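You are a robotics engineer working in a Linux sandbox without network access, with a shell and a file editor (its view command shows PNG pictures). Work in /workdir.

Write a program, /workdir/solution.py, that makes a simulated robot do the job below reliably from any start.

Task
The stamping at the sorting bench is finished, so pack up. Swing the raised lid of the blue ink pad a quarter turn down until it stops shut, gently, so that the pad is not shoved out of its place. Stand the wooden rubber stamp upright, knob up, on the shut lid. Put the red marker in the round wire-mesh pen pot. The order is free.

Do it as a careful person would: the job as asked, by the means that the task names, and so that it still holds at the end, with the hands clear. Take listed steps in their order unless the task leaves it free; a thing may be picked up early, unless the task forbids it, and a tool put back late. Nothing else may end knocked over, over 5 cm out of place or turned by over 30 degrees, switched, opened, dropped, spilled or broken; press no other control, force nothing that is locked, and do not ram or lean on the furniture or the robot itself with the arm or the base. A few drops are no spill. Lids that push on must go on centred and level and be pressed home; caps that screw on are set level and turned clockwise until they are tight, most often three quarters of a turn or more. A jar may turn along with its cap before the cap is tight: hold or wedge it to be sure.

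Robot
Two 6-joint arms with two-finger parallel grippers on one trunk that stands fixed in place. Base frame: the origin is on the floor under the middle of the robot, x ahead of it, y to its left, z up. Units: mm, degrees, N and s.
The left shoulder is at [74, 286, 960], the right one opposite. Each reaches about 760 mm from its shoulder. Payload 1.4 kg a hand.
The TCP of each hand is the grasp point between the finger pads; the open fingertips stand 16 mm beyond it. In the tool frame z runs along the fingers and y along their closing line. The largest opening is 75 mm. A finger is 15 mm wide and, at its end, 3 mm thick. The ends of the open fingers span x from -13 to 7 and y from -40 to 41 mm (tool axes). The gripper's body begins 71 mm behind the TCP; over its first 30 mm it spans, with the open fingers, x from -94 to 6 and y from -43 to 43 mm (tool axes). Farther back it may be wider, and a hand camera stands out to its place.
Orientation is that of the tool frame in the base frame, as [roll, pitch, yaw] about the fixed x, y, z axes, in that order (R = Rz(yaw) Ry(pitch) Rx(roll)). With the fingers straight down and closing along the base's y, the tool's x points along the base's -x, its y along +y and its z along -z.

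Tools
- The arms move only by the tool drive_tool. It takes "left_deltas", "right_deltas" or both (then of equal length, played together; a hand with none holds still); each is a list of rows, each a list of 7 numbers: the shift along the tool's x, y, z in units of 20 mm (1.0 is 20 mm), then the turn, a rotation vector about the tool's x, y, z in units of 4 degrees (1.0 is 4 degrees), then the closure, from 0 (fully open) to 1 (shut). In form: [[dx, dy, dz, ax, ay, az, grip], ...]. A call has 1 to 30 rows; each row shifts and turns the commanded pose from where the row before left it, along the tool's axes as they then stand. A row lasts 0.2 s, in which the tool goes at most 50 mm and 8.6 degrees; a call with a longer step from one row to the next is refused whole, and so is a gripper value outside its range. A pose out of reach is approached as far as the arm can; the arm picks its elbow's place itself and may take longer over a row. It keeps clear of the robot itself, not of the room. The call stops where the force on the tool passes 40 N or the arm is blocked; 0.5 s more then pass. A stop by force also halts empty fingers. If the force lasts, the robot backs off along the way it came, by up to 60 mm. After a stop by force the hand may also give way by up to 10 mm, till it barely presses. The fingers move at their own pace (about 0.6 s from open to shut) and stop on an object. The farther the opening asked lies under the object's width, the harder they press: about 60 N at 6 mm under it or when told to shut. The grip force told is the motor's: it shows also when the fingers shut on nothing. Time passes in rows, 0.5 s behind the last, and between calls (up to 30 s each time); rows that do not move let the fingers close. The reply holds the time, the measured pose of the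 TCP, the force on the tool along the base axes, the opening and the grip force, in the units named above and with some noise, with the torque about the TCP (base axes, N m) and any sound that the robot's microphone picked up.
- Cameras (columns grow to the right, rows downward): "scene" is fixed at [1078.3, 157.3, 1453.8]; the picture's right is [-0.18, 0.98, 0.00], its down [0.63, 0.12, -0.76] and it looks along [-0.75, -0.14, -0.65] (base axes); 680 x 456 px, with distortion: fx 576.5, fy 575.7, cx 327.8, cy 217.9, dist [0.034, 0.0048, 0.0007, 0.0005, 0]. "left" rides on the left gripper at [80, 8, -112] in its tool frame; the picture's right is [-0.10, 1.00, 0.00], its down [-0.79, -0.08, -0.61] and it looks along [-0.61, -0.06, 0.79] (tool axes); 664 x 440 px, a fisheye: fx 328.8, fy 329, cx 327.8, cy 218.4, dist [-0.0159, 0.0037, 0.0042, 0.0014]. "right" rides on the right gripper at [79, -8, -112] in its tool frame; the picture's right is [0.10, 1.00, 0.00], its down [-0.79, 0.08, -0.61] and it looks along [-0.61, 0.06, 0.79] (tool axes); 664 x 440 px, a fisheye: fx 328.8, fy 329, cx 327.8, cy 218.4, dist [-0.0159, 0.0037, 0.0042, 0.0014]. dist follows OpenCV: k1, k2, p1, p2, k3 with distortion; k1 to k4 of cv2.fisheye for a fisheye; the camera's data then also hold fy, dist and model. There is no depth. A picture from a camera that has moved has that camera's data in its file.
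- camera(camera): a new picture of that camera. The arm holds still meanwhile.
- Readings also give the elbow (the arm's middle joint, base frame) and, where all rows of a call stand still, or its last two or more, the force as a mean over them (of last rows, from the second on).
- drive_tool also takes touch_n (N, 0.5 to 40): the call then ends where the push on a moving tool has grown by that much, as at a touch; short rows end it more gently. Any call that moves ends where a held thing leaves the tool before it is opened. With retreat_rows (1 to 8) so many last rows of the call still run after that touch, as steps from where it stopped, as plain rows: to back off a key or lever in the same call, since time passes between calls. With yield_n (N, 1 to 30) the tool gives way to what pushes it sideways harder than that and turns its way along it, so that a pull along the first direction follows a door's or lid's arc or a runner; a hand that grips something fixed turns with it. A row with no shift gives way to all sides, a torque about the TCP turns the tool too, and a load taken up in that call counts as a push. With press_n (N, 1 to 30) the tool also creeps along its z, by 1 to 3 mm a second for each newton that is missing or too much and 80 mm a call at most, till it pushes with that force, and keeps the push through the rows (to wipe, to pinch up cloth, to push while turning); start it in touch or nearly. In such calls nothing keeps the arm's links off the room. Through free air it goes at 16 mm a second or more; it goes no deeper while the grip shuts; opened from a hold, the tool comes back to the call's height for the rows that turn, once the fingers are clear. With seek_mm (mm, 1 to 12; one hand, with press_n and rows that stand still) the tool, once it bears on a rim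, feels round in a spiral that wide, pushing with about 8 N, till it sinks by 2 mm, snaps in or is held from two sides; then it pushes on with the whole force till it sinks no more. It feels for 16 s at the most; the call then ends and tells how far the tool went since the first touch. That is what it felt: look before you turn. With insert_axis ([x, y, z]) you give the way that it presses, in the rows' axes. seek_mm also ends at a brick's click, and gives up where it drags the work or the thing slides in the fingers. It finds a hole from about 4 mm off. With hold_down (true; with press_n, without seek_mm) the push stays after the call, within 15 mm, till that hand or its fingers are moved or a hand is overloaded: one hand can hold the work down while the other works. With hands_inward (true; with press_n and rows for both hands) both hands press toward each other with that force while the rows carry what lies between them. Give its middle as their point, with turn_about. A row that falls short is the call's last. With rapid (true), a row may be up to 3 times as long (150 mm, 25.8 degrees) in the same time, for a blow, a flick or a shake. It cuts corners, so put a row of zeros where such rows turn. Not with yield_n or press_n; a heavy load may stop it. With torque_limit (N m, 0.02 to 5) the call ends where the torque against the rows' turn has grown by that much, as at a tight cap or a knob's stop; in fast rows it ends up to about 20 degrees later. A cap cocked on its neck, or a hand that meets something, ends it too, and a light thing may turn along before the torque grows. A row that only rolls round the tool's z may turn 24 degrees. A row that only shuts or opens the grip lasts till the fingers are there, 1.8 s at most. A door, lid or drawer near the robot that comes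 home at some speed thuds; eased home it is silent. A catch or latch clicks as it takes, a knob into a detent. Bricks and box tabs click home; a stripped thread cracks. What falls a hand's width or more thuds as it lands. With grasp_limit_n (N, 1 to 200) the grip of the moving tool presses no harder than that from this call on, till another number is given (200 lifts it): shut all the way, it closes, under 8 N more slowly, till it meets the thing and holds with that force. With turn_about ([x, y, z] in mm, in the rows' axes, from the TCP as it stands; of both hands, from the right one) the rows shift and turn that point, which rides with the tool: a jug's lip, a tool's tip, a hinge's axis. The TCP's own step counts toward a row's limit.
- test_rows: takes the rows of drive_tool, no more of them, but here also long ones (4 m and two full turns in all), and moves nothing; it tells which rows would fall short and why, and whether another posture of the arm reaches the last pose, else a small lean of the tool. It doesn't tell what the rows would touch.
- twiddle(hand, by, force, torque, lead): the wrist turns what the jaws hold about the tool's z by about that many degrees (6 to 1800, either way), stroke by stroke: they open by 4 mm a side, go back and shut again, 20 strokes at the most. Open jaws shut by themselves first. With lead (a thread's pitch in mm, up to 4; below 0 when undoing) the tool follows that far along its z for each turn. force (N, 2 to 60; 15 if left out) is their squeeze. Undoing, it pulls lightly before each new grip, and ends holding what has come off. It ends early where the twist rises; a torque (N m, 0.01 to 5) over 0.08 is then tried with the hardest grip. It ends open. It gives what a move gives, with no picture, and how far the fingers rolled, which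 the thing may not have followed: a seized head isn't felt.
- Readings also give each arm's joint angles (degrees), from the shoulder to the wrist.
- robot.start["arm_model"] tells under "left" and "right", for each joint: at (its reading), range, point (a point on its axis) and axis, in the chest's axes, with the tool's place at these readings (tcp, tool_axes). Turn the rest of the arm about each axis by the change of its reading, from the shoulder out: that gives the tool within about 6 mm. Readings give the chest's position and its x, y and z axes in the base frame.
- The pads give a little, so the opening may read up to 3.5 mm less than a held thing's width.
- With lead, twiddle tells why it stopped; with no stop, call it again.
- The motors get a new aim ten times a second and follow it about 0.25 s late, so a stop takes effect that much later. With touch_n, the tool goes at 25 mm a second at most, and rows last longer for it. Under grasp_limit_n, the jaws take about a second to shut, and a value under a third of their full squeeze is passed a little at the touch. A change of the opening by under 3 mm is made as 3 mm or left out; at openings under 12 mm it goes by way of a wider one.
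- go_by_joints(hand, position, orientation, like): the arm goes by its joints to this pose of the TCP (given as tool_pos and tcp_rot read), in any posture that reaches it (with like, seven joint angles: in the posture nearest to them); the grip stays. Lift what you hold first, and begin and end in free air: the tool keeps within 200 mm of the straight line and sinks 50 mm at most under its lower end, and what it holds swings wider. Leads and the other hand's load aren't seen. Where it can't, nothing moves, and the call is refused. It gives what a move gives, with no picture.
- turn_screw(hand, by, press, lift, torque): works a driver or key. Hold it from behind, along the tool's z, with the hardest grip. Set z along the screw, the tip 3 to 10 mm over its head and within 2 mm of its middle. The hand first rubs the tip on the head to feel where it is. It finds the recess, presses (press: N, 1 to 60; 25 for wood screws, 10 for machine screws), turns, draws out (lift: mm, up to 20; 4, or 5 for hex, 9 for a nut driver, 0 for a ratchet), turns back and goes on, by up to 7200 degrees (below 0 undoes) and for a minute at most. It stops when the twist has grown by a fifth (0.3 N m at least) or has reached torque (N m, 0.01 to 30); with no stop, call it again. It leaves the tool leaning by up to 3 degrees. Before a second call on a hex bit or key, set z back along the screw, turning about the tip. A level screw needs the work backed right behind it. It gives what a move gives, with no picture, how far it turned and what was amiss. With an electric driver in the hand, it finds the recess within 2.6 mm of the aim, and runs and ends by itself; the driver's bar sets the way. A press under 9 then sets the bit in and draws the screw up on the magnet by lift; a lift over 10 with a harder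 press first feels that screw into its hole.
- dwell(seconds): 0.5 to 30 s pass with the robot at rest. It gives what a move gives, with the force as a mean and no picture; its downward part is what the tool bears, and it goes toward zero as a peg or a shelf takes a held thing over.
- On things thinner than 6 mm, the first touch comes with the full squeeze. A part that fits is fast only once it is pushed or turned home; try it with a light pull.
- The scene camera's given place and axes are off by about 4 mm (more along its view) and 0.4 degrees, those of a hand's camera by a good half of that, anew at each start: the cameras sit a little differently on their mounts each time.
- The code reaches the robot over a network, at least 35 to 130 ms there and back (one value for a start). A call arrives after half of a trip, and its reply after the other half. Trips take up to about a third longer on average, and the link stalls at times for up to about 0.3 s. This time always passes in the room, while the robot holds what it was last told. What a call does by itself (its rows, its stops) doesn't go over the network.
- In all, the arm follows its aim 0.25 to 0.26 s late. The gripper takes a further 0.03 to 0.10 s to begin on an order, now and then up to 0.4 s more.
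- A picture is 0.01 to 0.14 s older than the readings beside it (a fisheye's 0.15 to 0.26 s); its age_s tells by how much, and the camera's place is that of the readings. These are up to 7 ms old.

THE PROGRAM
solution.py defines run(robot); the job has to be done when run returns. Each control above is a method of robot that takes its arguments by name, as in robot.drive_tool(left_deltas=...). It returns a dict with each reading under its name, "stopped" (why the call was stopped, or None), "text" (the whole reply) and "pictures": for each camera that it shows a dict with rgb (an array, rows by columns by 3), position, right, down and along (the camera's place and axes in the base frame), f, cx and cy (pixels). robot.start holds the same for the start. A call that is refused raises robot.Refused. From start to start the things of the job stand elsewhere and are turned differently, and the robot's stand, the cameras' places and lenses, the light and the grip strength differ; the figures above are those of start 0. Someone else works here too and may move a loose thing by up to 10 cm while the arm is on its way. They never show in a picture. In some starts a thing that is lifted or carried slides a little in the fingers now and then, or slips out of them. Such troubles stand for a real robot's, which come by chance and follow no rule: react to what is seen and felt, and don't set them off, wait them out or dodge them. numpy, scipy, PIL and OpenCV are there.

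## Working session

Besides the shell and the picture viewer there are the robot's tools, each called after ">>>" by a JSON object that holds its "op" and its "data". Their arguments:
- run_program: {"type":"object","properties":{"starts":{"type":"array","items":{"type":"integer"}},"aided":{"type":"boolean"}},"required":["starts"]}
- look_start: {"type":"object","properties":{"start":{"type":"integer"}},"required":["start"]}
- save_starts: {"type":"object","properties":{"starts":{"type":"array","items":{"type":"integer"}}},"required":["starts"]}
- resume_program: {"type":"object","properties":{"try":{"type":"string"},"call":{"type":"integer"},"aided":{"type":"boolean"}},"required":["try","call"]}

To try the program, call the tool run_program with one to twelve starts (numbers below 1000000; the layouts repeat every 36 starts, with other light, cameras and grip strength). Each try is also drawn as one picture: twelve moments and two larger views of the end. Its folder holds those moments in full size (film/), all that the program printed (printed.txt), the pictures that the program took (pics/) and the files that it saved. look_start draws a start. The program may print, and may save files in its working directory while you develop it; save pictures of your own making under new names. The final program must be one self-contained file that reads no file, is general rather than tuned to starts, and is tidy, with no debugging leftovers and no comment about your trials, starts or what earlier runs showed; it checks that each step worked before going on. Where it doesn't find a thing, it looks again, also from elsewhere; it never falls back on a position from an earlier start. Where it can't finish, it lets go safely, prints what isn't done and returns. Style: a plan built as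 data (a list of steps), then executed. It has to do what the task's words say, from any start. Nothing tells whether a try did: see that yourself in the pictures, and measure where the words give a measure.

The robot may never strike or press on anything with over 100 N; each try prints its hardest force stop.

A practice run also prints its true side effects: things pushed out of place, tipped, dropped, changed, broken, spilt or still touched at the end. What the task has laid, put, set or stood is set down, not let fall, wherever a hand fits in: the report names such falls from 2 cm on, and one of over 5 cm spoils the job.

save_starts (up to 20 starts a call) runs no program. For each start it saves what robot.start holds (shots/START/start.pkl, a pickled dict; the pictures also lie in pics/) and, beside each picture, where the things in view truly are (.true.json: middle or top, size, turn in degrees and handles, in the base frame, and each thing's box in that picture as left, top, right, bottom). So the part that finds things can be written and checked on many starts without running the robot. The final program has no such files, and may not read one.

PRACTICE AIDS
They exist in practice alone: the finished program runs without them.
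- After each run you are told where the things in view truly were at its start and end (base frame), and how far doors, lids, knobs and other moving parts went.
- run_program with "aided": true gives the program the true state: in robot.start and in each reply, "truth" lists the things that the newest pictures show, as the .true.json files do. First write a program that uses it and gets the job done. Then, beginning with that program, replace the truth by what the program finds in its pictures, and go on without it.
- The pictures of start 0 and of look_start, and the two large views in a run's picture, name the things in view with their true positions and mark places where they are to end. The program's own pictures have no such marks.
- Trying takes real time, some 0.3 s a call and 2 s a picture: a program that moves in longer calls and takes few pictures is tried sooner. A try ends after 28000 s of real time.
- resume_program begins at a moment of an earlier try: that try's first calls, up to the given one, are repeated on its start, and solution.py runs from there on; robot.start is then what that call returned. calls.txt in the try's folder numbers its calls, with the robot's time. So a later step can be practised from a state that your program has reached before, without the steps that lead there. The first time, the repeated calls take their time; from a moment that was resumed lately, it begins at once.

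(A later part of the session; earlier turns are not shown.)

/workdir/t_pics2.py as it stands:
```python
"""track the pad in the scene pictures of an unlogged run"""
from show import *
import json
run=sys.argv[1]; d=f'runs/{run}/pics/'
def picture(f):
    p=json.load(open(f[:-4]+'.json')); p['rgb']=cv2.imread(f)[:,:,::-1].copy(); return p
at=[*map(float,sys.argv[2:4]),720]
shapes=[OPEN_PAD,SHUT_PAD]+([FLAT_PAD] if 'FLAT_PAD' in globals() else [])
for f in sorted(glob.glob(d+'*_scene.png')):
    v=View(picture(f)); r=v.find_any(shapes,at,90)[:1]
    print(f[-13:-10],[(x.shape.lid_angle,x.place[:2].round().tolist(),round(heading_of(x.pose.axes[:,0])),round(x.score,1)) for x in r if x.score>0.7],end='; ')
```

View /workdir/runs/097_start123/film.png

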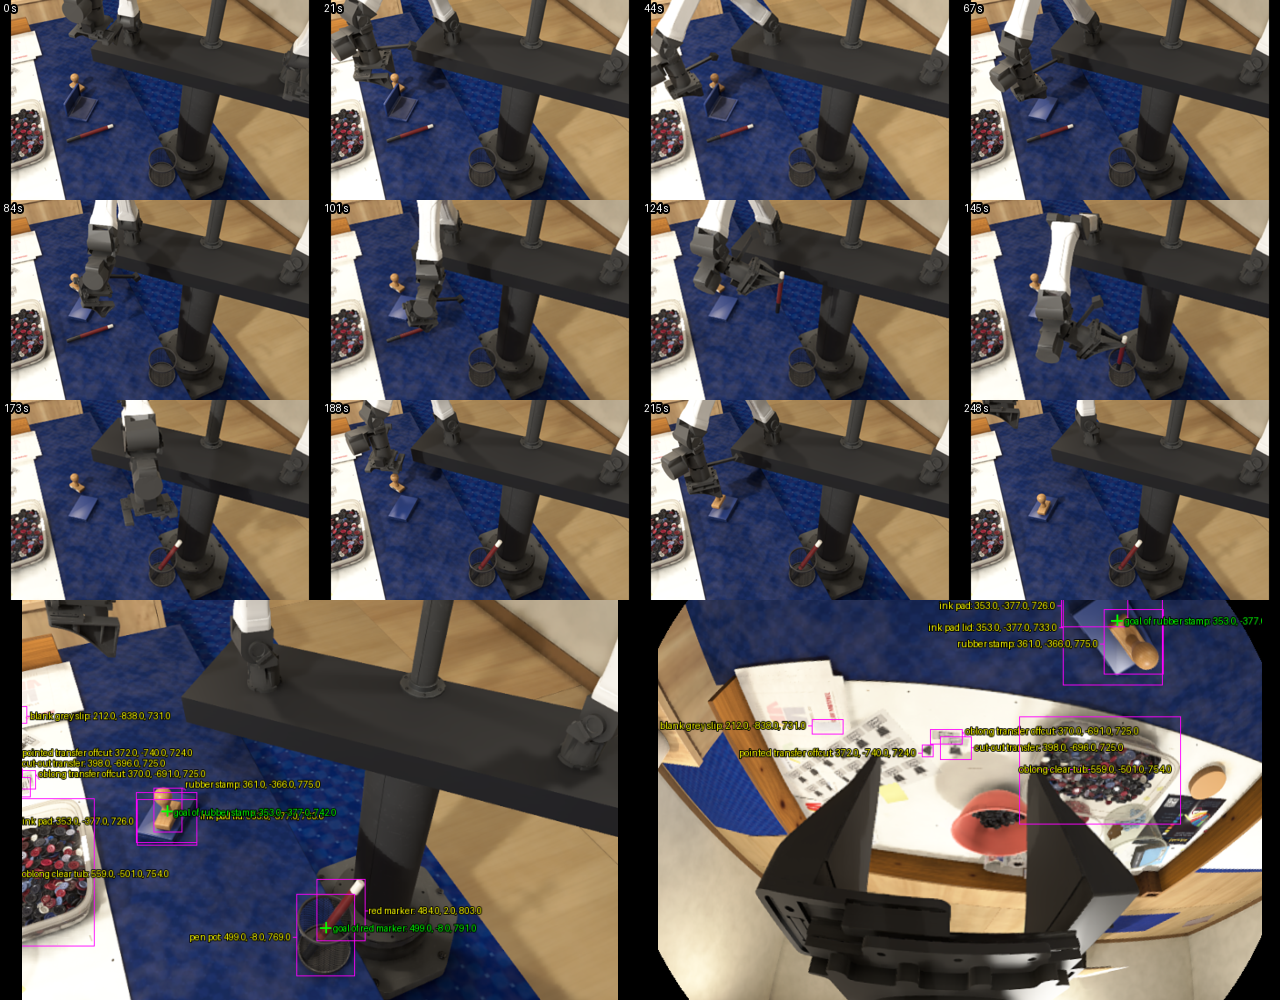

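>>> {"op": "run_program", "data": {"starts": [124,125,126,127,128,129,130,131,132,133,134,135]}}

```text
start 124: the program ran to its end; ended at 256 s after 146 calls; force stops 0; side effects: none; picture: runs/098_start124/film.png
truly, at the start (base frame, mm): ink pad lid middle [546.0, -148.0, 764.0], turned to 85.0 degrees (shut 0.0, open 180.0); rubber stamp middle [427.0, -262.0, 759.0], turned 146.0 degrees; ink pad middle [572.0, -119.0, 726.0], turned 138.0 degrees; red marker middle [565.0, 55.0, 727.0], turned -90.0 degrees; pen pot middle [448.0, 184.0, 769.0], turned -180.0 degrees
truly, at the end (base frame, mm): ink pad lid middle [572.0, -119.0, 733.0], turned to -0.0 degrees (shut 0.0, open 180.0); rubber stamp middle [570.0, -118.0, 775.0], turned 152.0 degrees; ink pad middle [572.0, -119.0, 726.0], turned 138.0 degrees; red marker middle [456.0, 186.0, 814.0], turned 21.0 degrees; pen pot middle [448.0, 184.0, 769.0], turned -180.0 degrees
truly, parts that move: ink pad lid turns from 0 (shut) to 180 (open) degrees: 85 at the start, -0 to 85 on the way, -0 at the end
All done.

start 125: the program ran to its end; ended at 247 s after 144 calls; force stops 0; side effects: none; picture: runs/098_start125/film.png
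truly, at the start (base frame, mm): ink pad lid middle [438.0, -139.0, 764.0], turned to 85.0 degrees (shut 0.0, open 180.0); rubber stamp middle [366.0, -25.0, 759.0], turned 109.0 degrees; ink pad middle [475.0, -128.0, 726.0], turned 107.0 degrees; red marker middle [515.0, 105.0, 727.0], turned -90.0 degrees; pen pot middle [559.0, 280.0, 769.0], turned -1.0 degrees; marker cap middle [582.0, 105.0, 727.0], turned -90.0 degrees
truly, at the end (base frame, mm): ink pad lid middle [476.0, -128.0, 733.0], turned to -0.0 degrees (shut 0.0, open 180.0); rubber stamp middle [477.0, -130.0, 775.0], turned 106.0 degrees; ink pad middle [476.0, -128.0, 726.0], turned 107.0 degrees; red marker middle [544.0, 269.0, 803.0], turned 94.0 degrees; pen pot middle [559.0, 280.0, 769.0], turned -1.0 degrees
truly, parts that move: ink pad lid turns from 0 (shut) to 180 (open) degrees: 85 at the start, -0 to 85 on the way, -0 at the end
All done.

start 126: the program ran to its end; ended at 261 s after 151 calls; force stops 0; side effects: none; picture: runs/098_start126/film.png
truly, at the start (base frame, mm): ink pad lid middle [468.0, -172.0, 764.0], turned to 85.0 degrees (shut 0.0, open 180.0); rubber stamp middle [332.0, -325.0, 759.0], turned -75.0 degrees; ink pad middle [429.0, -174.0, 726.0], turned -87.0 degrees; red marker middle [465.0, 5.0, 727.0], turned -90.0 degrees; pen pot middle [350.0, 139.0, 769.0], turned -155.0 degrees; marker cap middle [531.0, 5.0, 727.0], turned -90.0 degrees
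truly, at the end (base frame, mm): ink pad lid middle [429.0, -174.0, 733.0], turned to -0.0 degrees (shut 0.0, open 180.0); rubber stamp middle [429.0, -173.0, 775.0], turned -96.0 degrees; ink pad middle [429.0, -174.0, 726.0], turned -87.0 degrees; red marker middle [357.0, 135.0, 814.0], turned -84.0 degrees; pen pot middle [350.0, 139.0, 769.0], turned -155.0 degrees
truly, parts that move: ink pad lid turns from 0 (shut) to 180 (open) degrees: 85 at the start, -0 to 85 on the way, -0 at the end
All done.

start 127: the program ran to its end; ended at 271 s after 150 calls; force stops 0; side effects: none; picture: runs/098_start127/film.png
truly, at the start (base frame, mm): ink pad lid middle [500.0, -94.0, 764.0], turned to 85.0 degrees (shut 0.0, open 180.0); rubber stamp middle [351.0, -317.0, 759.0], turned 153.0 degrees; ink pad middle [500.0, -133.0, 726.0], turned 0.0 degrees; red marker middle [515.0, 55.0, 727.0], turned -90.0 degrees; pen pot middle [347.0, 146.0, 769.0], turned 17.0 degrees; marker cap middle [581.0, 55.0, 727.0], turned -90.0 degrees
truly, at the end (base frame, mm): ink pad lid middle [499.0, -134.0, 733.0], turned to -0.0 degrees (shut 0.0, open 180.0); rubber stamp middle [499.0, -133.0, 775.0], turned 165.0 degrees; ink pad middle [499.0, -134.0, 726.0], turned 0.0 degrees; red marker middle [430.0, 154.0, 814.0], turned -21.0 degrees; pen pot middle [424.0, 157.0, 769.0], turned 18.0 degrees
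truly, parts that move: ink pad lid turns from 0 (shut) to 180 (open) degrees: 85 at the start, -0 to 85 on the way, -0 at the end
setback: the pen pot is not where it was
All done.

start 128: the program ran to its end; ended at 869 s after 383 calls; force stops 0; side effects: none; picture: runs/098_start128/film.png
truly, at the start (base frame, mm): ink pad lid middle [297.0, -400.0, 764.0], turned to 85.0 degrees (shut 0.0, open 180.0); rubber stamp middle [166.0, -522.0, 759.0], turned 46.0 degrees; ink pad middle [277.0, -433.0, 726.0], turned -32.0 degrees; red marker middle [403.0, -325.0, 727.0], turned -135.0 degrees; pen pot middle [453.0, -42.0, 769.0], turned -102.0 degrees; marker cap middle [450.0, -372.0, 727.0], turned -135.0 degrees; oblong clear tub middle [523.0, -536.0, 754.0], turned -137.0 degrees
truly, at the end (base frame, mm): ink pad lid middle [223.0, -422.0, 733.0], turned to -0.0 degrees (shut 0.0, open 180.0); rubber stamp middle [224.0, -422.0, 775.0], turned 162.0 degrees; ink pad middle [223.0, -422.0, 726.0], turned -33.0 degrees; red marker middle [447.0, -38.0, 814.0], turned 85.0 degrees; pen pot middle [453.0, -42.0, 769.0], turned -102.0 degrees; oblong transfer offcut middle [335.0, -727.0, 725.0], its own corners [[342.0, -698.0, 724.0], [307.0, -736.0, 724.0], [327.0, -755.0, 724.0], [363.0, -717.0, 724.0]], 100% lying open; cut-out transfer middle [363.0, -731.0, 725.0], its own corners [[361.0, -695.0, 724.0], [327.0, -730.0, 726.0], [376.0, -753.0, 724.0], [385.0, -744.0, 724.0]], 100% lying open; oblong clear tub middle [529.0, -550.0, 754.0], turned -137.0 degrees; pointed transfer offcut middle [337.0, -776.0, 724.0], its own corners [[333.0, -758.0, 724.0], [333.0, -758.0, 724.0], [335.0, -792.0, 724.0], [352.0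, -779.0, 724.0]], 100% lying open
truly, parts that move: ink pad lid turns from 0 (shut) to 180 (open) degrees: 85 at the start, -0 to 180 on the way, -0 at the end; large catalogue cover turns from 0 (shut) to 178 (open) degrees: -0 at the start, -0 to -0 on the way, -0 at the end
setback: the rubber stamp has been moved
setback: the lid is not seen to be shut
setback: the ink pad has been moved
setback: the ink pad is not as it was thought to be
setback: there is no free way to take hold of the lid
setback: the lid is not seen to be shut
setback: the lid is not shut
setback: the stamp is not standing on the lid
setback: the lid is not shut
setback: the stamp is not standing on the lid
setback: the lid is not shut
setback: the stamp is not standing on the lid
setback: there is no free way to take hold of the lid
setback: the lid is not seen to be shut
setback: the right hand has come down on something
setback: the lid is not seen to be shut
setback: the ink pad is not as it was thought to be
All done.

start 129: the program ran to its end; ended at 245 s after 141 calls; force stops 0; side effects: none; picture: runs/098_start129/film.png
truly, at the start (base frame, mm): ink pad lid middle [560.0, -74.0, 764.0], turned to 85.0 degrees (shut 0.0, open 180.0); rubber stamp middle [536.0, -239.0, 759.0], turned -96.0 degrees; ink pad middle [584.0, -43.0, 726.0], turned 142.0 degrees; red marker middle [565.0, 55.0, 727.0], turned -90.0 degrees; pen pot middle [476.0, 330.0, 769.0], turned -85.0 degrees
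truly, at the end (base frame, mm): ink pad lid middle [584.0, -43.0, 733.0], turned to -0.0 degrees (shut 0.0, open 180.0); rubber stamp middle [589.0, -52.0, 775.0], turned -59.0 degrees; ink pad middle [584.0, -43.0, 726.0], turned 142.0 degrees; red marker middle [466.0, 346.0, 803.0], turned 72.0 degrees; pen pot middle [476.0, 330.0, 769.0], turned -85.0 degrees; marker cap middle [491.0, 319.0, 746.0], turned 72.0 degrees
truly, parts that move: ink pad lid turns from 0 (shut) to 180 (open) degrees: 85 at the start, -0 to 85 on the way, -0 at the end; large catalogue cover turns from 0 (shut) to 178 (open) degrees: -0 at the start, -0 to -0 on the way, -0 at the end
All done.

start 130: the program ran to its end; ended at 253 s after 141 calls; force stops 0; side effects: none; picture: runs/098_start130/film.png
truly, at the start (base frame, mm): ink pad lid middle [560.0, -45.0, 764.0], turned to 85.0 degrees (shut 0.0, open 180.0); rubber stamp middle [377.0, -84.0, 759.0], turned 128.0 degrees; ink pad middle [537.0, -14.0, 726.0], turned -143.0 degrees; red marker middle [515.0, 105.0, 727.0], turned -90.0 degrees; pen pot middle [496.0, 242.0, 769.0], turned 57.0 degrees; marker cap middle [582.0, 105.0, 727.0], turned -90.0 degrees
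truly, at the end (base frame, mm): ink pad lid middle [537.0, -14.0, 733.0], turned to -0.0 degrees (shut 0.0, open 180.0); rubber stamp middle [541.0, -15.0, 775.0], turned 37.0 degrees; ink pad middle [537.0, -14.0, 726.0], turned -143.0 degrees; red marker middle [498.0, 269.0, 811.0], turned -77.0 degrees; pen pot middle [496.0, 242.0, 769.0], turned 57.0 degrees
truly, parts that move: ink pad lid turns from 0 (shut) to 180 (open) degrees: 85 at the start, -0 to 85 on the way, -0 at the end
All done.

start 131: the program ran to its end; ended at 260 s after 143 calls; force stops 0; side effects: none; picture: runs/098_start131/film.png
truly, at the start (base frame, mm): ink pad lid middle [567.0, -233.0, 764.0], turned to 85.0 degrees (shut 0.0, open 180.0); rubber stamp middle [388.0, -290.0, 759.0], turned 69.0 degrees; ink pad middle [528.0, -233.0, 726.0], turned -90.0 degrees; red marker middle [565.0, 5.0, 727.0], turned -90.0 degrees; pen pot middle [422.0, 99.0, 769.0], turned 52.0 degrees
truly, at the end (base frame, mm): ink pad lid middle [530.0, -233.0, 733.0], turned to -0.0 degrees (shut 0.0, open 180.0); rubber stamp middle [535.0, -233.0, 775.0], turned 72.0 degrees; ink pad middle [530.0, -233.0, 726.0], turned -90.0 degrees; red marker middle [427.0, 95.0, 814.0], turned -78.0 degrees; pen pot middle [422.0, 99.0, 769.0], turned 52.0 degrees
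truly, parts that move: ink pad lid turns from 0 (shut) to 180 (open) degrees: 85 at the start, -0 to 85 on the way, -0 at the end; large catalogue cover turns from 0 (shut) to 178 (open) degrees: -0 at the start, -0 to -0 on the way, -0 at the end
All done.

start 132: the program ran to its end; ended at 258 s after 149 calls; force stops 0; side effects: none; picture: runs/098_start132/film.png
truly, at the start (base frame, mm): ink pad lid middle [565.0, -71.0, 764.0], turned to 85.0 degrees (shut 0.0, open 180.0); rubber stamp middle [440.0, -207.0, 759.0], turned -170.0 degrees; ink pad middle [562.0, -110.0, 726.0], turned -5.0 degrees; red marker middle [615.0, 55.0, 727.0], turned -90.0 degrees; pen pot middle [470.0, 274.0, 769.0], turned -116.0 degrees
truly, at the end (base frame, mm): ink pad lid middle [562.0, -110.0, 733.0], turned to -0.0 degrees (shut 0.0, open 180.0); rubber stamp middle [560.0, -109.0, 775.0], turned 159.0 degrees; ink pad middle [562.0, -110.0, 726.0], turned -5.0 degrees; red marker middle [456.0, 262.0, 803.0], turned 36.0 degrees; pen pot middle [470.0, 274.0, 769.0], turned -116.0 degrees; marker cap middle [480.0, 289.0, 746.0], turned 36.0 degrees
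truly, parts that move: ink pad lid turns from 0 (shut) to 180 (open) degrees: 85 at the start, -0 to 85 on the way, -0 at the end
All done.

start 133: the program ran to its end; ended at 252 s after 142 calls; force stops 0; side effects: none; picture: runs/098_start133/film.png
truly, at the start (base frame, mm): ink pad lid middle [552.0, -213.0, 764.0], turned to 85.0 degrees (shut 0.0, open 180.0); rubber stamp middle [306.0, -258.0, 759.0], turned -93.0 degrees; ink pad middle [530.0, -181.0, 726.0], turned -145.0 degrees; red marker middle [465.0, 105.0, 727.0], turned -90.0 degrees; pen pot middle [490.0, 282.0, 769.0], turned 84.0 degrees; marker cap middle [532.0, 105.0, 727.0], turned -90.0 degrees
truly, at the end (base frame, mm): ink pad lid middle [530.0, -181.0, 733.0], turned to -0.0 degrees (shut 0.0, open 180.0); rubber stamp middle [528.0, -175.0, 775.0], turned -131.0 degrees; ink pad middle [530.0, -181.0, 726.0], turned -145.0 degrees; red marker middle [499.0, 284.0, 814.0], turned 102.0 degrees; pen pot middle [490.0, 282.0, 769.0], turned 84.0 degrees; marker cap middle [499.0, 284.0, 747.0], turned 102.0 degrees
truly, parts that move: ink pad lid turns from 0 (shut) to 180 (open) degrees: 85 at the start, -0 to 85 on the way, -0 at the end; large catalogue cover turns from 0 (shut) to 178 (open) degrees: -0 at the start, -0 to -0 on the way, -0 at the end
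All done.

start 134: the program ran to its end; ended at 261 s after 146 calls; force stops 0; side effects: none; picture: runs/098_start134/film.png
truly, at the start (base frame, mm): ink pad lid middle [483.0, -85.0, 764.0], turned to 85.0 degrees (shut 0.0, open 180.0); rubber stamp middle [341.0, -180.0, 759.0], turned -147.0 degrees; ink pad middle [477.0, -46.0, 726.0], turned -171.0 degrees; red marker middle [515.0, 55.0, 727.0], turned -90.0 degrees; pen pot middle [343.0, 68.0, 769.0], turned -8.0 degrees; marker cap middle [581.0, 55.0, 727.0], turned -90.0 degrees
truly, at the end (base frame, mm): ink pad lid middle [477.0, -46.0, 733.0], turned to -0.0 degrees (shut 0.0, open 180.0); rubber stamp middle [476.0, -48.0, 775.0], turned -174.0 degrees; ink pad middle [477.0, -46.0, 726.0], turned -171.0 degrees; red marker middle [327.0, 61.0, 803.0], turned -41.0 degrees; pen pot middle [343.0, 68.0, 769.0], turned -8.0 degrees
truly, parts that move: ink pad lid turns from 0 (shut) to 180 (open) degrees: 85 at the start, -0 to 85 on the way, -0 at the end
setback: the ink pad is not where it was
All done.

start 135: the program ran to its end; ended at 259 s after 150 calls; force stops 0; side effects: none; picture: runs/098_start135/film.png
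truly, at the start (base frame, mm): ink pad lid middle [511.0, -76.0, 764.0], turned to 85.0 degrees (shut 0.0, open 180.0); rubber stamp middle [348.0, -175.0, 759.0], turned -170.0 degrees; ink pad middle [540.0, -102.0, 726.0], turned 48.0 degrees; red marker middle [515.0, 5.0, 727.0], turned -90.0 degrees; pen pot middle [464.0, 115.0, 769.0], turned -61.0 degrees; marker cap middle [581.0, 5.0, 727.0], turned -90.0 degrees
truly, at the end (base frame, mm): ink pad lid middle [541.0, -102.0, 733.0], turned to -0.0 degrees (shut 0.0, open 180.0); rubber stamp middle [542.0, -106.0, 775.0], turned -117.0 degrees; ink pad middle [541.0, -102.0, 726.0], turned 48.0 degrees; red marker middle [472.0, 115.0, 814.0], turned -88.0 degrees; pen pot middle [464.0, 115.0, 769.0], turned -61.0 degrees
truly, parts that move: ink pad lid turns from 0 (shut) to 180 (open) degrees: 85 at the start, -0 to 85 on the way, -0 at the end
All done.
```

View /workdir/runs/098_start128/film.png

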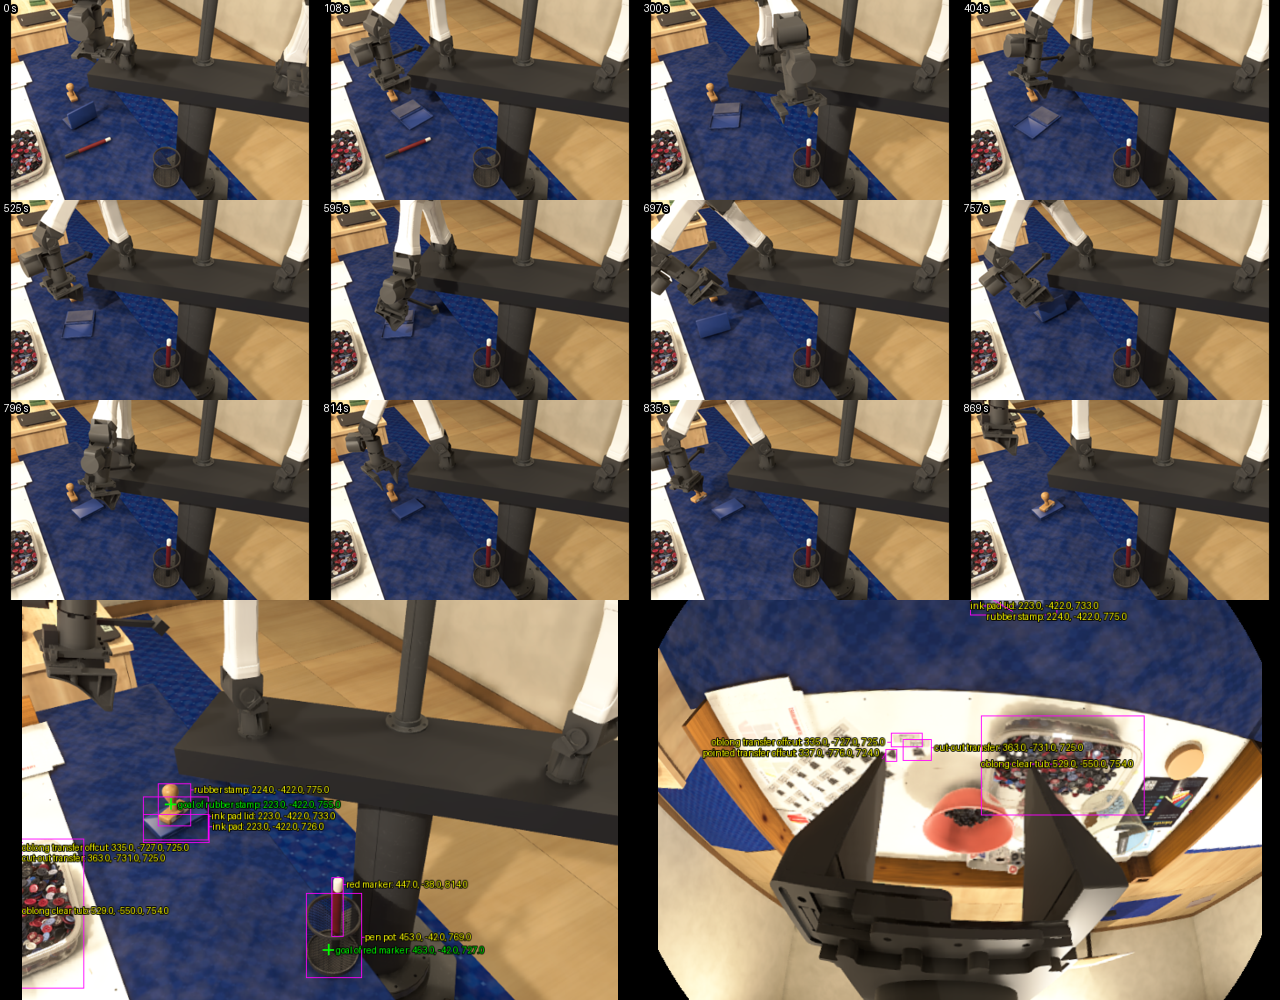

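```bash
cd /workdir && export OMP_NUM_THREADS=1 OPENBLAS_NUM_THREADS=1 && python t_pics2.py 098_start128 250 -425; echo; head -c 1500 runs/098_start128/calls.txt
```

```text
000 [(85.0, [285.0, -423.0], -32, 1.1)]; 004 [(85.0, [285.0, -423.0], -32, 1.1)]; 010 [(85.0, [285.0, -423.0], -32, 1.1)]; 014 [(85.0, [286.0, -423.0], -32, 1.0)]; 015 [(85.0, [286.0, -422.0], -32, 1.0)]; 018 [(85.0, [287.0, -423.0], -32, 1.0)]; 020 [(85.0, [286.0, -422.0], -32, 1.0)]; 023 [(85.0, [285.0, -423.0], -32, 1.0)]; 027 [(85.0, [286.0, -423.0], -32, 1.0)]; 032 [(85.0, [286.0, -423.0], -32, 0.7)]; 036 []; 040 [(180.0, [232.0, -418.0], -31, 1.5)]; 043 [(180.0, [233.0, -416.0], -32, 1.8)]; 045 [(180.0, [233.0, -416.0], -32, 1.8)]; 047 [(180.0, [233.0, -415.0], -32, 1.8)]; 050 []; 055 []; 059 []; 081 [(180.0, [232.0, -418.0], -70, 1.7)]; 082 [(180.0, [233.0, -417.0], -70, 1.7)]; 084 [(180.0, [232.0, -418.0], -70, 1.7)]; 086 [(180.0, [232.0, -417.0], -70, 1.7)]; 088 []; 092 []; 096 []; 107 []; 111 []; 113 [(180.0, [233.0, -417.0], -70, 1.3)]; 116 []; 141 []; 150 [(180.0, [232.0, -417.0], -70, 1.7)]; 152 [(180.0, [232.0, -416.0], -70, 1.7)]; 153 [(180.0, [232.0, -417.0], -70, 1.7)]; 154 [(180.0, [233.0, -416.0], -70, 1.7)]; 156 [(180.0, [231.0, -417.0], -70, 1.7)]; 157 [(180.0, [232.0, -417.0], -70, 1.6)]; 160 []; 165 []; 168 []; 189 [(180.0, [271.0, -409.0], -109, 1.5)]; 190 [(180.0, [271.0, -409.0], -109, 1.5)]; 192 [(180.0, [271.0, -409.0], -109, 1.5)]; 194 [(180.0, [271.0, -409.0], -109, 1.5)]; 196 [(180.0, [271.0, -409.0], -109, 1.5)]; 198 [(180.0, [271.0, -409.0], -109, 1.4)]; 203 []; 206 []; 227 [(180.0, [284.0, -421.0], -69, 1.7)]; 229 []; 233 [(85.0, [281.0, -424.0], 110, 0.7)]; 237 []; 239 [(180.0, [285.0, -421.0], -70, 1.7)]; 241 [(180.0, [284.0, -421.0], -69, 1.7)]; 243 [(180.0, [284.0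, -422.0], -69, 1.7)]; 246 []; 251 []; 255 []; 276 [(180.0, [326.0, -425.0], -31, 1.9)]; 279 [(180.0, [326.0, -424.0], -31, 1.5)]; 283 []; 286 []; 306 [(85.0, [337.0, -418.0], -51, 1.1)]; 308 [(85.0, [337.0, -418.0], -51, 1.1)]; 312 [(85.0, [338.0, -417.0], -51, 1.1)]; 317 []; 331 [(85.0, [241.0, -399.0], -34, 1.0)]; 333 [(85.0, [241.0, -398.0], -34, 1.0)]; 337 [(85.0, [241.0, -398.0], -34, 0.9)]; 340 [(85.0, [242.0, -398.0], -34, 0.9)]; 353 [(0.0, [231.0, -413.0], 147, 1.4)]; 355 [(0.0, [231.0, -412.0], 147, 1.4)]; 357 [(0.0, [231.0, -412.0], 147, 1.4)]; 359 [(0.0, [232.0, -412.0], 147, 1.3)]; 361 [(0.0, [231.0, -412.0], 147, 1.3)]; 363 [(0.0, [231.0, -412.0], 147, 1.2)]; 367 [(0.0, [232.0, -412.0], 147, 1.1)]; 371 [(0.0, [231.0, -412.0], 148, 1.2)]; 376 [(0.0, [231.0, -412.0], 147, 1.2)]; 380 [(0.0, [232.0, -411.0], 147, 1.2)]; 383 [(0.0, [231.0, -412.0], 147, 1.4)]; 386 []; 399 []; 
1 4.0 s drive_tool
2 7.7 s drive_tool
3 7.8 s camera
4 25.9 s drive_tool
5 26.0 s camera
6 34.8 s drive_tool
7 34.8 s camera
8 36.0 s camera
9 43.2 s drive_tool
10 43.2 s camera
11 44.4 s camera
12 52.1 s drive_tool
13 52.2 s camera
14 53.4 s camera
15 58.6 s camera
16 66.3 s drive_tool
17 66.4 s camera
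18 67.6 s camera
19 74.0 s drive_tool
20 74.1 s camera
21 75.3 s camera
22 79.6 s drive_tool
23 81.2 s drive_tool
24 81.3 s camera
25 82.5 s camera
26 86.8 s drive_tool
27 86.9 s camera
28 88.1 s camera
29 95.3 s drive_tool
30 95.4 s camera
31 102.8 s drive_tool
32 102.8 s camera
33 103.9 s camera
34 107.9 s camera
35 111.9 s drive_tool
36 111.9 s camera
37 137.4 s drive_tool
38 137.4 s camera
39 138.6 s camera
40 163.5 s drive_tool
41 165.3 s drive_tool
42 165.3 s camera
43 166.4 s camera
44 170.0 s drive_tool
45 170.8 s drive_tool
46 170.8 s camera
47 171.9 s camera
48 175.4 s drive_tool
49 176.4 s drive_tool
50 177.2 s drive_tool
51 177.9 s drive_tool
52 178.7 s drive_tool
53 179.4 s drive_tool
54 180.2 s drive_tool
55 180.9 s drive_tool
56 182.0 s drive_tool
57 182.8 s drive_tool
58 185.4 s drive_tool
59 188.8 s drive_tool
60 190.0 s drive_tool
61 191.2 s drive_tool
62 191.9 s drive_tool
63 193.5 s drive_tool
64 196.1 s drive_tool
65 199.6 s drive_tool
66 199.7 s camera
67 202.0 s camera
68 206.7 s drive_tool
69 206.7 s camera
70 207.8 s camera
71 212.0 s camera
72 216.7 s drive_tool
73 216.7 s camera
74 218.4 s camera
75 220.6 s drive_tool
76 222.1 s drive_tool
77 222.2 s
```

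```bash
cd /workdir && cat src/f_job.py
```

```text
# ---------------------------------------------------------------- the job

# Spots on an arc round the robot, from over which the hands see all the bench that they can reach.
SWEEP = 480 * turn(Z, [0, -35, 35, -70, 70]) @ X + BENCH_Z * Z


class Job:
    def __init__(self, robot):
        self.robot, self.things, self.missed, self.glanced = robot, Things(), {}, {}
        self.forms = {shape.name: [shape] for shape in (OPEN_PAD, POT, MARKER, STAMP)}
        self.arms = [Arm(robot, side) for side in ("left", "right")]
        self.arm, self.pad_place, scene = self.arms[0], None, robot.start["pictures"]["scene"]
        self.gains = {arm.side: Lens(arm.picture, arm.camera).white_balance(PALM_FACE, PALM_TINT) for arm in self.arms}
        self.gains["scene"] = Lens(scene, camera_pose(scene)).white_balance(CROSSBEAM_TOP, CROSSBEAM_TINT)

    # ---- moving about

    def planner(self):
        """For the working arm, which also has to mind the other one unless that is parked."""
        others = [ball for arm in self.arms if arm is not self.arm and not arm.parked for ball in arm.balls()]
        return Planner(self.arm, self.things, others)

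    def travel(self, target, opening=OPEN):
        arm = self.arm
        opening, speed = (arm.opening, 22) if arm.load else (opening, 35)
        if opening < arm.opening:
            arm.grip(opening, 3)
        arm.follow(arm.as_read(self.planner().route(target, max(opening, arm.width))), speed, opening)

    def retire(self, arm):
        self.arm = arm
        self.withdraw()
        self.travel(arm.home, arm.opening)

    def park(self):
        """Both arms go home. Where one is stuck, the other makes room first."""
        for arm in 2 * sorted(self.arms, key=lambda arm: arm is not self.arm):
            if not arm.parked:
                self.do([(Job.retire, arm)])
        if not all(arm.parked for arm in self.arms):
            raise Setback("the hands are not clear of the bench")

    def take_turn(self, arm):
        """Only one arm at a time is over the bench."""
        if not all(other.parked for other in self.arms if other is not arm):
            self.park()
        self.arm = arm

    def choose_arm(self, plan, what):
        """Give the turn to the arm that has the better plan, and tell that plan."""
        *details, arm = cheapest([(*plan(Planner(arm, self.things)), arm) for arm in self.arms], what)
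        self.take_turn(arm)
        return details

    def withdraw(self):
        """Straight up, until hand and load are clear of everything."""
        arm = self.arm
        if arm.pressing:
            arm.relax()
        poses = arm.pose.shifted(np.outer(range(0, 161, 20), Z))
        costs = self.planner().strain(poses, arm.width if arm.load else OPEN, (), arm.load)
        rise = np.argmin(np.maximum(costs + BARRED * (poses.at[:, 2] < BENCH_Z + 120), 4))
        if rise:
            arm.line(poses[rise].shifted(12 * Z), 12)

    def face(self, name, near):
        """Go to where, close to a pose, the hand's camera sees a thing well."""
        self.travel(*cheapest([self.planner().vantage(near, self.things[name])], f"see the {name}"))

    def overlook(self, thing, height, swing=0):
        """Take either empty hand to where it looks down on a thing."""
        plans = []
        for arm, pitch in product(self.arms, (0, 20, 40)):
            axes = hand_axes(heading_of(thing.place - arm.base) + swing, pitch)
            cost, pose = Planner(arm, self.things).vantage(Pose([*thing.place[:2], BENCH_Z + height], axes), thing)
            plans.append((cost + pitch / 30 + 3 * (arm is not self.arm), arm, pose))
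        arm, pose = cheapest(plans, f"see the {thing.shape.name}")
        self.take_turn(arm)
        self.travel(pose)

    # ---- looking

    def view(self, arm=None):
        """A picture from the scene camera or a hand's. The hand's also shows how its load sits."""
        camera = arm.side if arm else "scene"
        picture = self.robot.camera(camera=camera)["pictures"][camera]
        view = View({**picture, "rgb": np.minimum(picture["rgb"] * self.gains[camera], 255)})
        if arm:
            arm.reading = view.camera @ arm.camera.inverse()
            view.mount(arm)
            view.blind = arm.lens(arm.width).blind
            if arm.load:
                arm.load = arm.load._replace(pose=view.find_held(arm.load.shape, arm.pose, arm.load.grasped))
                view.blind = arm.lens(arm.width, arm.load).blind
        for other in self.arms:
            if other is not arm:
                view.hide_balls(other.balls())
        return view

    def glance(self, but=None):
        """Note which things the scene camera plainly sees to have been moved, and tell their names.
        It need not agree with a hand's camera, as long as it agrees with its own earlier sighting."""
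        view, moved = self.view(), []
        for name, old in self.things.items():
            new = name != but and view.find_again(old, [old.shape])
            if not new or new.matches(self.glanced.get(name, old), 15):
                continue
            if np.linalg.norm(new.place - old.place) < 35:
                if new.score > 1:
                    self.glanced[name] = new
            elif view.share_seen(old.shape, old.pose) > 0.7 or view.share_seen(new.shape, new.pose) > 0.9:
                self.things[name] = self.glanced[name] = new
                moved.append(name)
        return moved

    def locate(self, *names):
        """Find the things whose places are not known: by the scene camera where it is sure, else by a search.
        Where a hand has just missed a thing, the search comes first."""
        lost = [name for name in names if self.forms[name] and not (name in self.things and self.things[name].score)]
        if not lost:
            self.glance()
            return
        self.park()
        for name in lost:
            self.things.pop(name, None)
        view = self.view()
        guesses = {name: view.find_any(self.forms[name], 400 * X, 750) for name in lost}
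        sure = {name: found[0] for name, found in guesses.items() if found and view.merit(found[0]) > 1.2}
        for name, found in sure.items():
            if not (name in self.missed and found.matches(self.missed[name], 40)):
                self.things[name] = self.glanced[name] = found
        for name in lost:
            if name not in self.things:
                self.search(name, guesses[name])
        self.things = Things({**sure, **self.things})

    def search(self, name, guesses):
        """Look from above at the likely places, then all along the bench,
        until two pictures from different sides agree on the thing."""
        shape = self.forms[name][0]
        sweep = [Sighting(shape, Pose(spot) @ shape.rest) for spot in SWEEP]
        places = [*guesses[:1], *filter(None, [self.missed.get(name)]), *self.things.values(), *sweep, *guesses[1:4]]
        for swing in (0, 35, -35) * 5:
            if not places:
                break
            near = places.pop(0)
            if self.do([(Job.overlook, near, 190, swing)]):
                for found in self.view(self.arm).find_any(self.forms[name], near.place, 260)[:1]:
                    if found.score > 1 and any(found.matches(guess, 35) for guess in guesses):
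                        self.things[name] = found
                        return
                    if found.score > 1:
                        guesses, places = [found, *guesses], [found, *places]

    def look(self, name):
        """Find a thing anew with the working hand's camera, and learn from it how the hand is held."""
        self.glance(but=name)
        old, view = self.things[name], self.view(self.arm)
        new = view.find_again(old, self.forms[name])
        if new is None or new.score < 0.45:
            self.lose(name)
        self.things[name] = new
        if new.shape is not old.shape:
            raise Setback(f"the {name} is not as it was thought to be")
        self.arm.learn(new)
        view.mount(self.arm)
        self.note_neighbours(view, new)
        return view

    def note_neighbours(self, view, thing):
        """Narrow gaps are best judged within one picture."""
        for name, old in self.things.items():
            close = np.linalg.norm(old.place - thing.place) < old.shape.span + thing.shape.span + 20
            if close and old is not thing and view.share_seen(old.shape, old.pose) > 0.7:
                new = view.held_still().find_again(old, [old.shape])
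                if new and new.score > 1:
                    self.things[name] = new

    def confirm(self, name):
        """A further look from where the hand is. The thing may be hidden or hard to make out from there."""
        if moved := self.glance(but=name):
            raise Setback(f"the {moved[0]} has been moved")
        view, old = self.view(self.arm), self.things[name]
        new, in_sight = view.find_again(old, [old.shape]), view.share_seen(old.shape, old.pose) > 0.55
        if new and not new.matches(old):
            self.things[name] = new
            raise Setback(f"the {name} has been moved")
        if in_sight and not new and view.edge_evidence(old.shape, old.pose, 4) < 0.62:
            self.lose(name)
        if in_sight and new and new.score > 0.9 + np.linalg.norm(turn_vector(new.tilt)) / 8:
            self.things[name] = new
            self.arm.learn(new)

    def pad_home(self):
        """The pose that the pad had before it was first handled, in the frame that it has now.
        Both are best taken from the scene camera, whose errors are the same each time."""
        self.park()
        old = self.things[Pad.name]
        new = self.view().find_again(old, [old.shape])
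        if new and new.score > 0.9 and new.matches(old, 60):
            self.things[Pad.name] = new
        pose = self.things[Pad.name].pose
        self.pad_place = self.pad_place or pose
        return pose.inverse() @ self.pad_place

    def assume(self, shape):
        self.things[shape.name], self.forms[shape.name] = self.things[shape.name]._replace(shape=shape), [shape]

    def doubt_everything(self):
        self.things.update({name: thing._replace(score=0.0) for name, thing in self.things.items()})

    def lose(self, name):
        """Until it has been looked for, the hand still keeps clear of where it was."""
        self.missed[name] = self.things[name] = self.things[name]._replace(score=0.0)
        raise Setback(f"the {name} is not where it was")

    # ---- handling

    def approach(self, name, grasp, opening):
        """Bring the open fingers round a thing, and see on the way that it stays where it is."""
        arm = self.arm
        self.travel(grasp().shifted(50 * Z), opening)
        self.confirm(name)
        arm.settle(grasp().shifted(27 * Z), 3)
        self.confirm(name)
        if grasp().at[2] - tip_depth(grasp().axes) > BENCH_Z + 5:
            arm.settle(grasp().shifted(14 * Z), 2)
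            arm.settle(grasp(), 2)
        elif not -12 < arm.lower(grasp(), 12) < 12:
            raise Setback(f"the fingertips did not find the bench beside the {name}")

    def raise_lid(self):
        """A lid that has fallen flat open offers nothing to push on, so it is first stood up."""
        self.forms[Pad.name] = PAD_FORMS
        for plan in (Planner.raise_or_slide, Planner.raise_lid):
            if self.things[Pad.name].shape is FLAT_PAD:
                self.lead_pad(partial(plan, home=self.pad_home()))

    def restore_pad(self):
        """A pad that was slid or swivelled for that is put back as it lay."""
        for _ in range(3):
            handled = self.pad_place and self.things[Pad.name].shape is OPEN_PAD
            if not handled or astray(home := self.pad_home()) < IN_PLACE:
                return
            self.attempt([(Job.lead_pad, partial(Planner.move_pad_home, home=home))])

    def lead_pad(self, plan):
        """Pinch the lid and lead it along a planned way.
        The pinch is light, except on a side wall, where the lid would sag about the fingers' closing line."""
        way, _, _ = self.choose_arm(plan, "take hold of the lid")
        arm = self.arm

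        def path():
            return self.things[Pad.name].pose @ way

        self.face(Pad.name, path()[0].shifted(100 * Z))
        self.look(Pad.name)
        way, opening, goal = cheapest([plan(self.planner())], "take hold of the lid")
        self.approach(Pad.name, lambda: path()[0], opening)
        arm.relax()
        arm.shunned.append((arm.pose.axes, 4))
        try:
            arm.grip(0.0, 1, grasp_limit_n=FULL_GRIP if abs(way[0].axes[0, 1]) > 0.7 else 1)
            if not 1 < arm.width < 12:
                raise Setback(f"the grip on the lid is {arm.width} mm wide")
            arm.follow(arm.aim_for(path().shifted(arm.pose.at - path()[0].at)), 8)
            arm.relax()
            self.things[Pad.name] = goal._replace(pose=self.things[Pad.name].pose @ goal.pose)
        finally:
            arm.grip(opening - 10, 1)
            arm.grip(opening - 10, 0, grasp_limit_n=FULL_GRIP)
            arm.line(arm.pose.backed(30), 8)
        self.withdraw()

    def shut_lid(self):
        """Draw the shut fingertips slowly over the hinge from behind the lid, then feel that it lies on the pad."""
        if self.things[Pad.name].shape is not OPEN_PAD:
            return
        stance, = self.choose_arm(Planner.push, "reach the lid")
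        arm = self.arm

        def arc():
            return push_path(self.things[Pad.name].pose, stance, np.linspace(PUSH_START, 12, 24))

        self.face(Pad.name, arc()[0].shifted(90 * Z))
        self.look(Pad.name)
        stance, = cheapest([self.planner().push()], "reach the lid")
        self.face(Pad.name, arc()[0].shifted(55 * Z))
        self.confirm(Pad.name)
        self.travel(arc()[0].shifted(50 * Z), 0.0)
        self.confirm(Pad.name)
        arm.settle(arc()[0], 3)
        self.confirm(Pad.name)
        arm.follow(arm.aim_for(arc()), 5)
        pad = self.things[Pad.name] = self.things[Pad.name]._replace(shape=SHUT_PAD)
        arm.lower(push_path(pad.pose, stance, [0])[0], 6, push=0)
        arm.line(arm.pose.shifted(60 * Z))

    def bring_near(self, errand):
        """Where neither hand can take a thing straight to its goal, first lay it somewhere better."""
        def least_cost(things):
            return min(Planner(arm, things).carry(errand)[0] for arm in self.arms)

        if least_cost(self.things) < BARRED:
            return
        origin = self.things[errand.name]
        goals, entries, cost = on_bench(self.things, origin, self.things[errand.target].place)
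        cost += [least_cost(Things({**self.things, errand.name: origin._replace(pose=goal)})) for goal in goals]
        relay = errand._replace(target=BENCH, goals=lambda things: (goals, entries, cost))
        self.pick(relay)
        self.set_down(relay)
        self.locate(errand.name)

    def pick(self, errand):
        choice, _ = self.choose_arm(partial(Planner.carry, errand=errand), f"take the {errand.name}")
        arm, name = self.arm, errand.name

        def grasp():
            return errand.grasps(self.things[name].pose)[0][choice]

        self.face(name, grasp().shifted(100 * Z))
        self.look(name)
        choice, opening = cheapest([self.planner().carry(errand)], f"take the {name}")
        self.approach(name, grasp, opening)
        held = grasp().inverse() @ self.things[name].pose
        self.confirm(name)
        arm.grip(0.0, 6)
        origin = self.missed[name] = self.things.pop(name)
        self.forms[name] = errand.forms
        if not errand.width[0] < arm.width < errand.width[1]:
            arm.grip(opening, 4)
            raise Setback(f"the grip on the {name} is {arm.width} mm wide")
        arm.load = Load(origin, held, held)
        arm.line(arm.pose.shifted(60 * Z), 10)

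    def set_down(self, errand):
        arm, what = self.arm, f"set the {errand.name} down"

        def hand(stage):
            return errand.goals(self.things)[stage][choice] @ arm.load.pose.inverse()

        self.glance()
        choice, = cheapest([self.planner().set_down(errand, arm.load)], what)
        if errand.target != BENCH:
            self.face(errand.target, hand(ENTRY))
            self.look(errand.target)
            choice, = cheapest([self.planner().set_down(errand, arm.load, as_held=True)], what)
        self.travel(hand(ENTRY))
        if errand.target != BENCH:
            self.confirm(errand.target)
        arm.settle(hand(ENTRY), 4)
        leeway = 32 if errand.target == Pot.name else 18
        if not -leeway < arm.lower(hand(GOAL), leeway) < leeway:
            raise Setback(f"the {errand.name} did not come to rest at the right height")
        if errand.target != BENCH:
            self.confirm(errand.target)
        self.let_go(errand.free)

    def let_go(self, opening):
        arm = self.arm
        arm.load = None
        arm.grip(arm.width + 3, 2)
        arm.grip(opening, 5)
        arm.line(arm.pose.backed(50), 10)
        arm.line(arm.pose.shifted(50 * Z), 20)

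    def deliver(self):
        """Try once more to take the load where it belongs."""
        if self.arm.load:
            self.set_down(ERRANDS[self.arm.load.shape.name])

    def put_back(self):
        """Free the hand: set its load down on the bench, best where it lay."""
        if self.arm.load:
            origin = self.arm.load.origin
            goals = on_bench(self.things, origin, origin.place)
            self.set_down(ERRANDS[origin.shape.name]._replace(target=BENCH, goals=lambda things: goals))

    def put_down_here(self):
        """The last resort to free the hand: straight down until something bears the load."""
        arm = self.arm
        if arm.load:
            try:
                arm.lower(arm.pose.shifted((BENCH_Z - arm.pose.at[2]) * Z), 0)
            finally:
                self.let_go(arm.width + 25)

    # ---- checking

    def check_lid(self):
        """From above, the lid's bright top shows where the felt was. Once shut, it stays so."""
        self.locate(Pad.name)
        self.overlook(self.things[Pad.name], 130)
        self.look(Pad.name)
        pad = self.things[Pad.name]
        if pad.shape is not SHUT_PAD or pad.score < 1.1:
            raise Setback("the lid is not seen to be shut")
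        self.assume(SHUT_PAD)

    def require_shut_lid(self):
        if self.things[Pad.name].shape is not SHUT_PAD:
            raise Setback("the lid is not shut")

    def require_empty_pot(self):
        """The marker may stick out of the pot, until it has been found elsewhere."""
        if Marker.name not in self.things:
            raise Setback("the marker is not on the bench")
        self.assume(POT)

    def check_marker(self):
        """Its red barrel shows in the pot's mouth, and it isn't lying beside the pot. Then it is left alone."""
        for swing in (0, 40, -40) * (Marker.name not in self.things):
            self.assume(FULL_POT)
            self.overlook(self.things[Pot.name], 225, swing)
            view, pot = self.look(Pot.name), self.things[Pot.name]
            if any(lying.score > 1 and not lying.overlaps(pot) for lying in view.find(MARKER, pot.place, 190)):
                break
            if view.area(RED, pot.pose.outer(ring(Pot.RADIUS, Pot.HEIGHT, 10)[0])) > 100:
                self.forms[Marker.name] = []
                return
        raise Setback("the marker is not in the pot")

    def check_stamp(self):
        """It stands upright, well inside the lid's edges."""
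        for swing in (0, 40) * (Stamp.name not in self.things):
            pad = self.things[Pad.name]
            self.overlook(Sighting(STAMP_ON_LID, pad.pose @ STAMP_ON_LID.rest), 160, swing)
            view = self.view(self.arm)
            for stamp in view.find_any([STAMP_ON_LID, *STAMP_TO_LID.forms[1:]], pad.place, 130)[:1]:
                if stamp.shape is STAMP_ON_LID and stamp.score > 1:
                    view.hide_balls(carried(stamp.pose, Stamp.balls))
                    pad = view.find_again(pad, [SHUT_PAD])
                    if pad and np.all(abs(pad.pose.inner(stamp.pose.at)[:2]) < [32, 22]):
                        self.things[Stamp.name], self.things[Pad.name] = stamp, pad
                        return
        raise Setback("the stamp is not standing on the lid")

    # ---- running a list of actions

    def do(self, actions):
        """Whether all actions went through."""
        try:
            for action, *arguments in actions:
                action(self, *arguments)
        except (Setback, self.robot.Refused) as setback:
            print(f"setback: {setback}")
            return False
        return True

    def attempt(self, actions):
        """The same, but after a setback the hand is left empty and clear."""
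        if self.do(actions):
            return True
        self.arm.shunned.append((self.arm.pose.axes, 1))
        any(self.do(recovery) for recovery in RECOVERIES)
        return False

    def try_step(self, step):
        """Only the checks tell whether a step is done."""
        self.attempt(step.actions)
        return self.attempt(step.checks)


# ---------------------------------------------------------------- the plan

Step = namedtuple("Step", "title actions checks")
ROUNDS, TRIES = 3, 3
PLAN = [
    Step("shut the lid of the ink pad",
         actions=[(Job.locate, Pad.name, Pot.name, Marker.name, Stamp.name),
                  (Job.raise_lid,),
                  (Job.restore_pad,),
                  (Job.shut_lid,)],
         checks=[(Job.check_lid,)]),
    Step("put the marker in the pen pot",
         actions=[(Job.locate, Pot.name, Marker.name),
                  (Job.require_empty_pot,),
                  (Job.bring_near, MARKER_TO_POT),
                  (Job.pick, MARKER_TO_POT),
                  (Job.set_down, MARKER_TO_POT)],
         checks=[(Job.check_marker,)]),
    Step("stand the stamp on the shut lid",
         actions=[(Job.locate, Pad.name, Stamp.name),
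                  (Job.require_shut_lid,),
                  (Job.bring_near, STAMP_TO_LID),
                  (Job.pick, STAMP_TO_LID),
                  (Job.set_down, STAMP_TO_LID)],
         checks=[(Job.check_stamp,)]),
]
# After a setback, the first of these that goes through frees the hand.
RECOVERIES = [*2 * [[(Job.withdraw,), (Job.deliver,)]],
              *3 * [[(Job.withdraw,), (Job.put_back,)]],
              [(Job.put_down_here,)]]


def run(robot):
    """A step that fails is taken up afresh after the others, which may have cleared its way."""
    job, undone = Job(robot), PLAN
    for _ in range(ROUNDS):
        undone = [step for step in undone if not any(job.try_step(step) for _ in range(TRIES))]
        job.doubt_everything()
    any(job.attempt([(Job.park,)]) for _ in range(3))
    print(f"Not done: {'; '.join(step.title for step in undone)}." if undone else "All done.")
```

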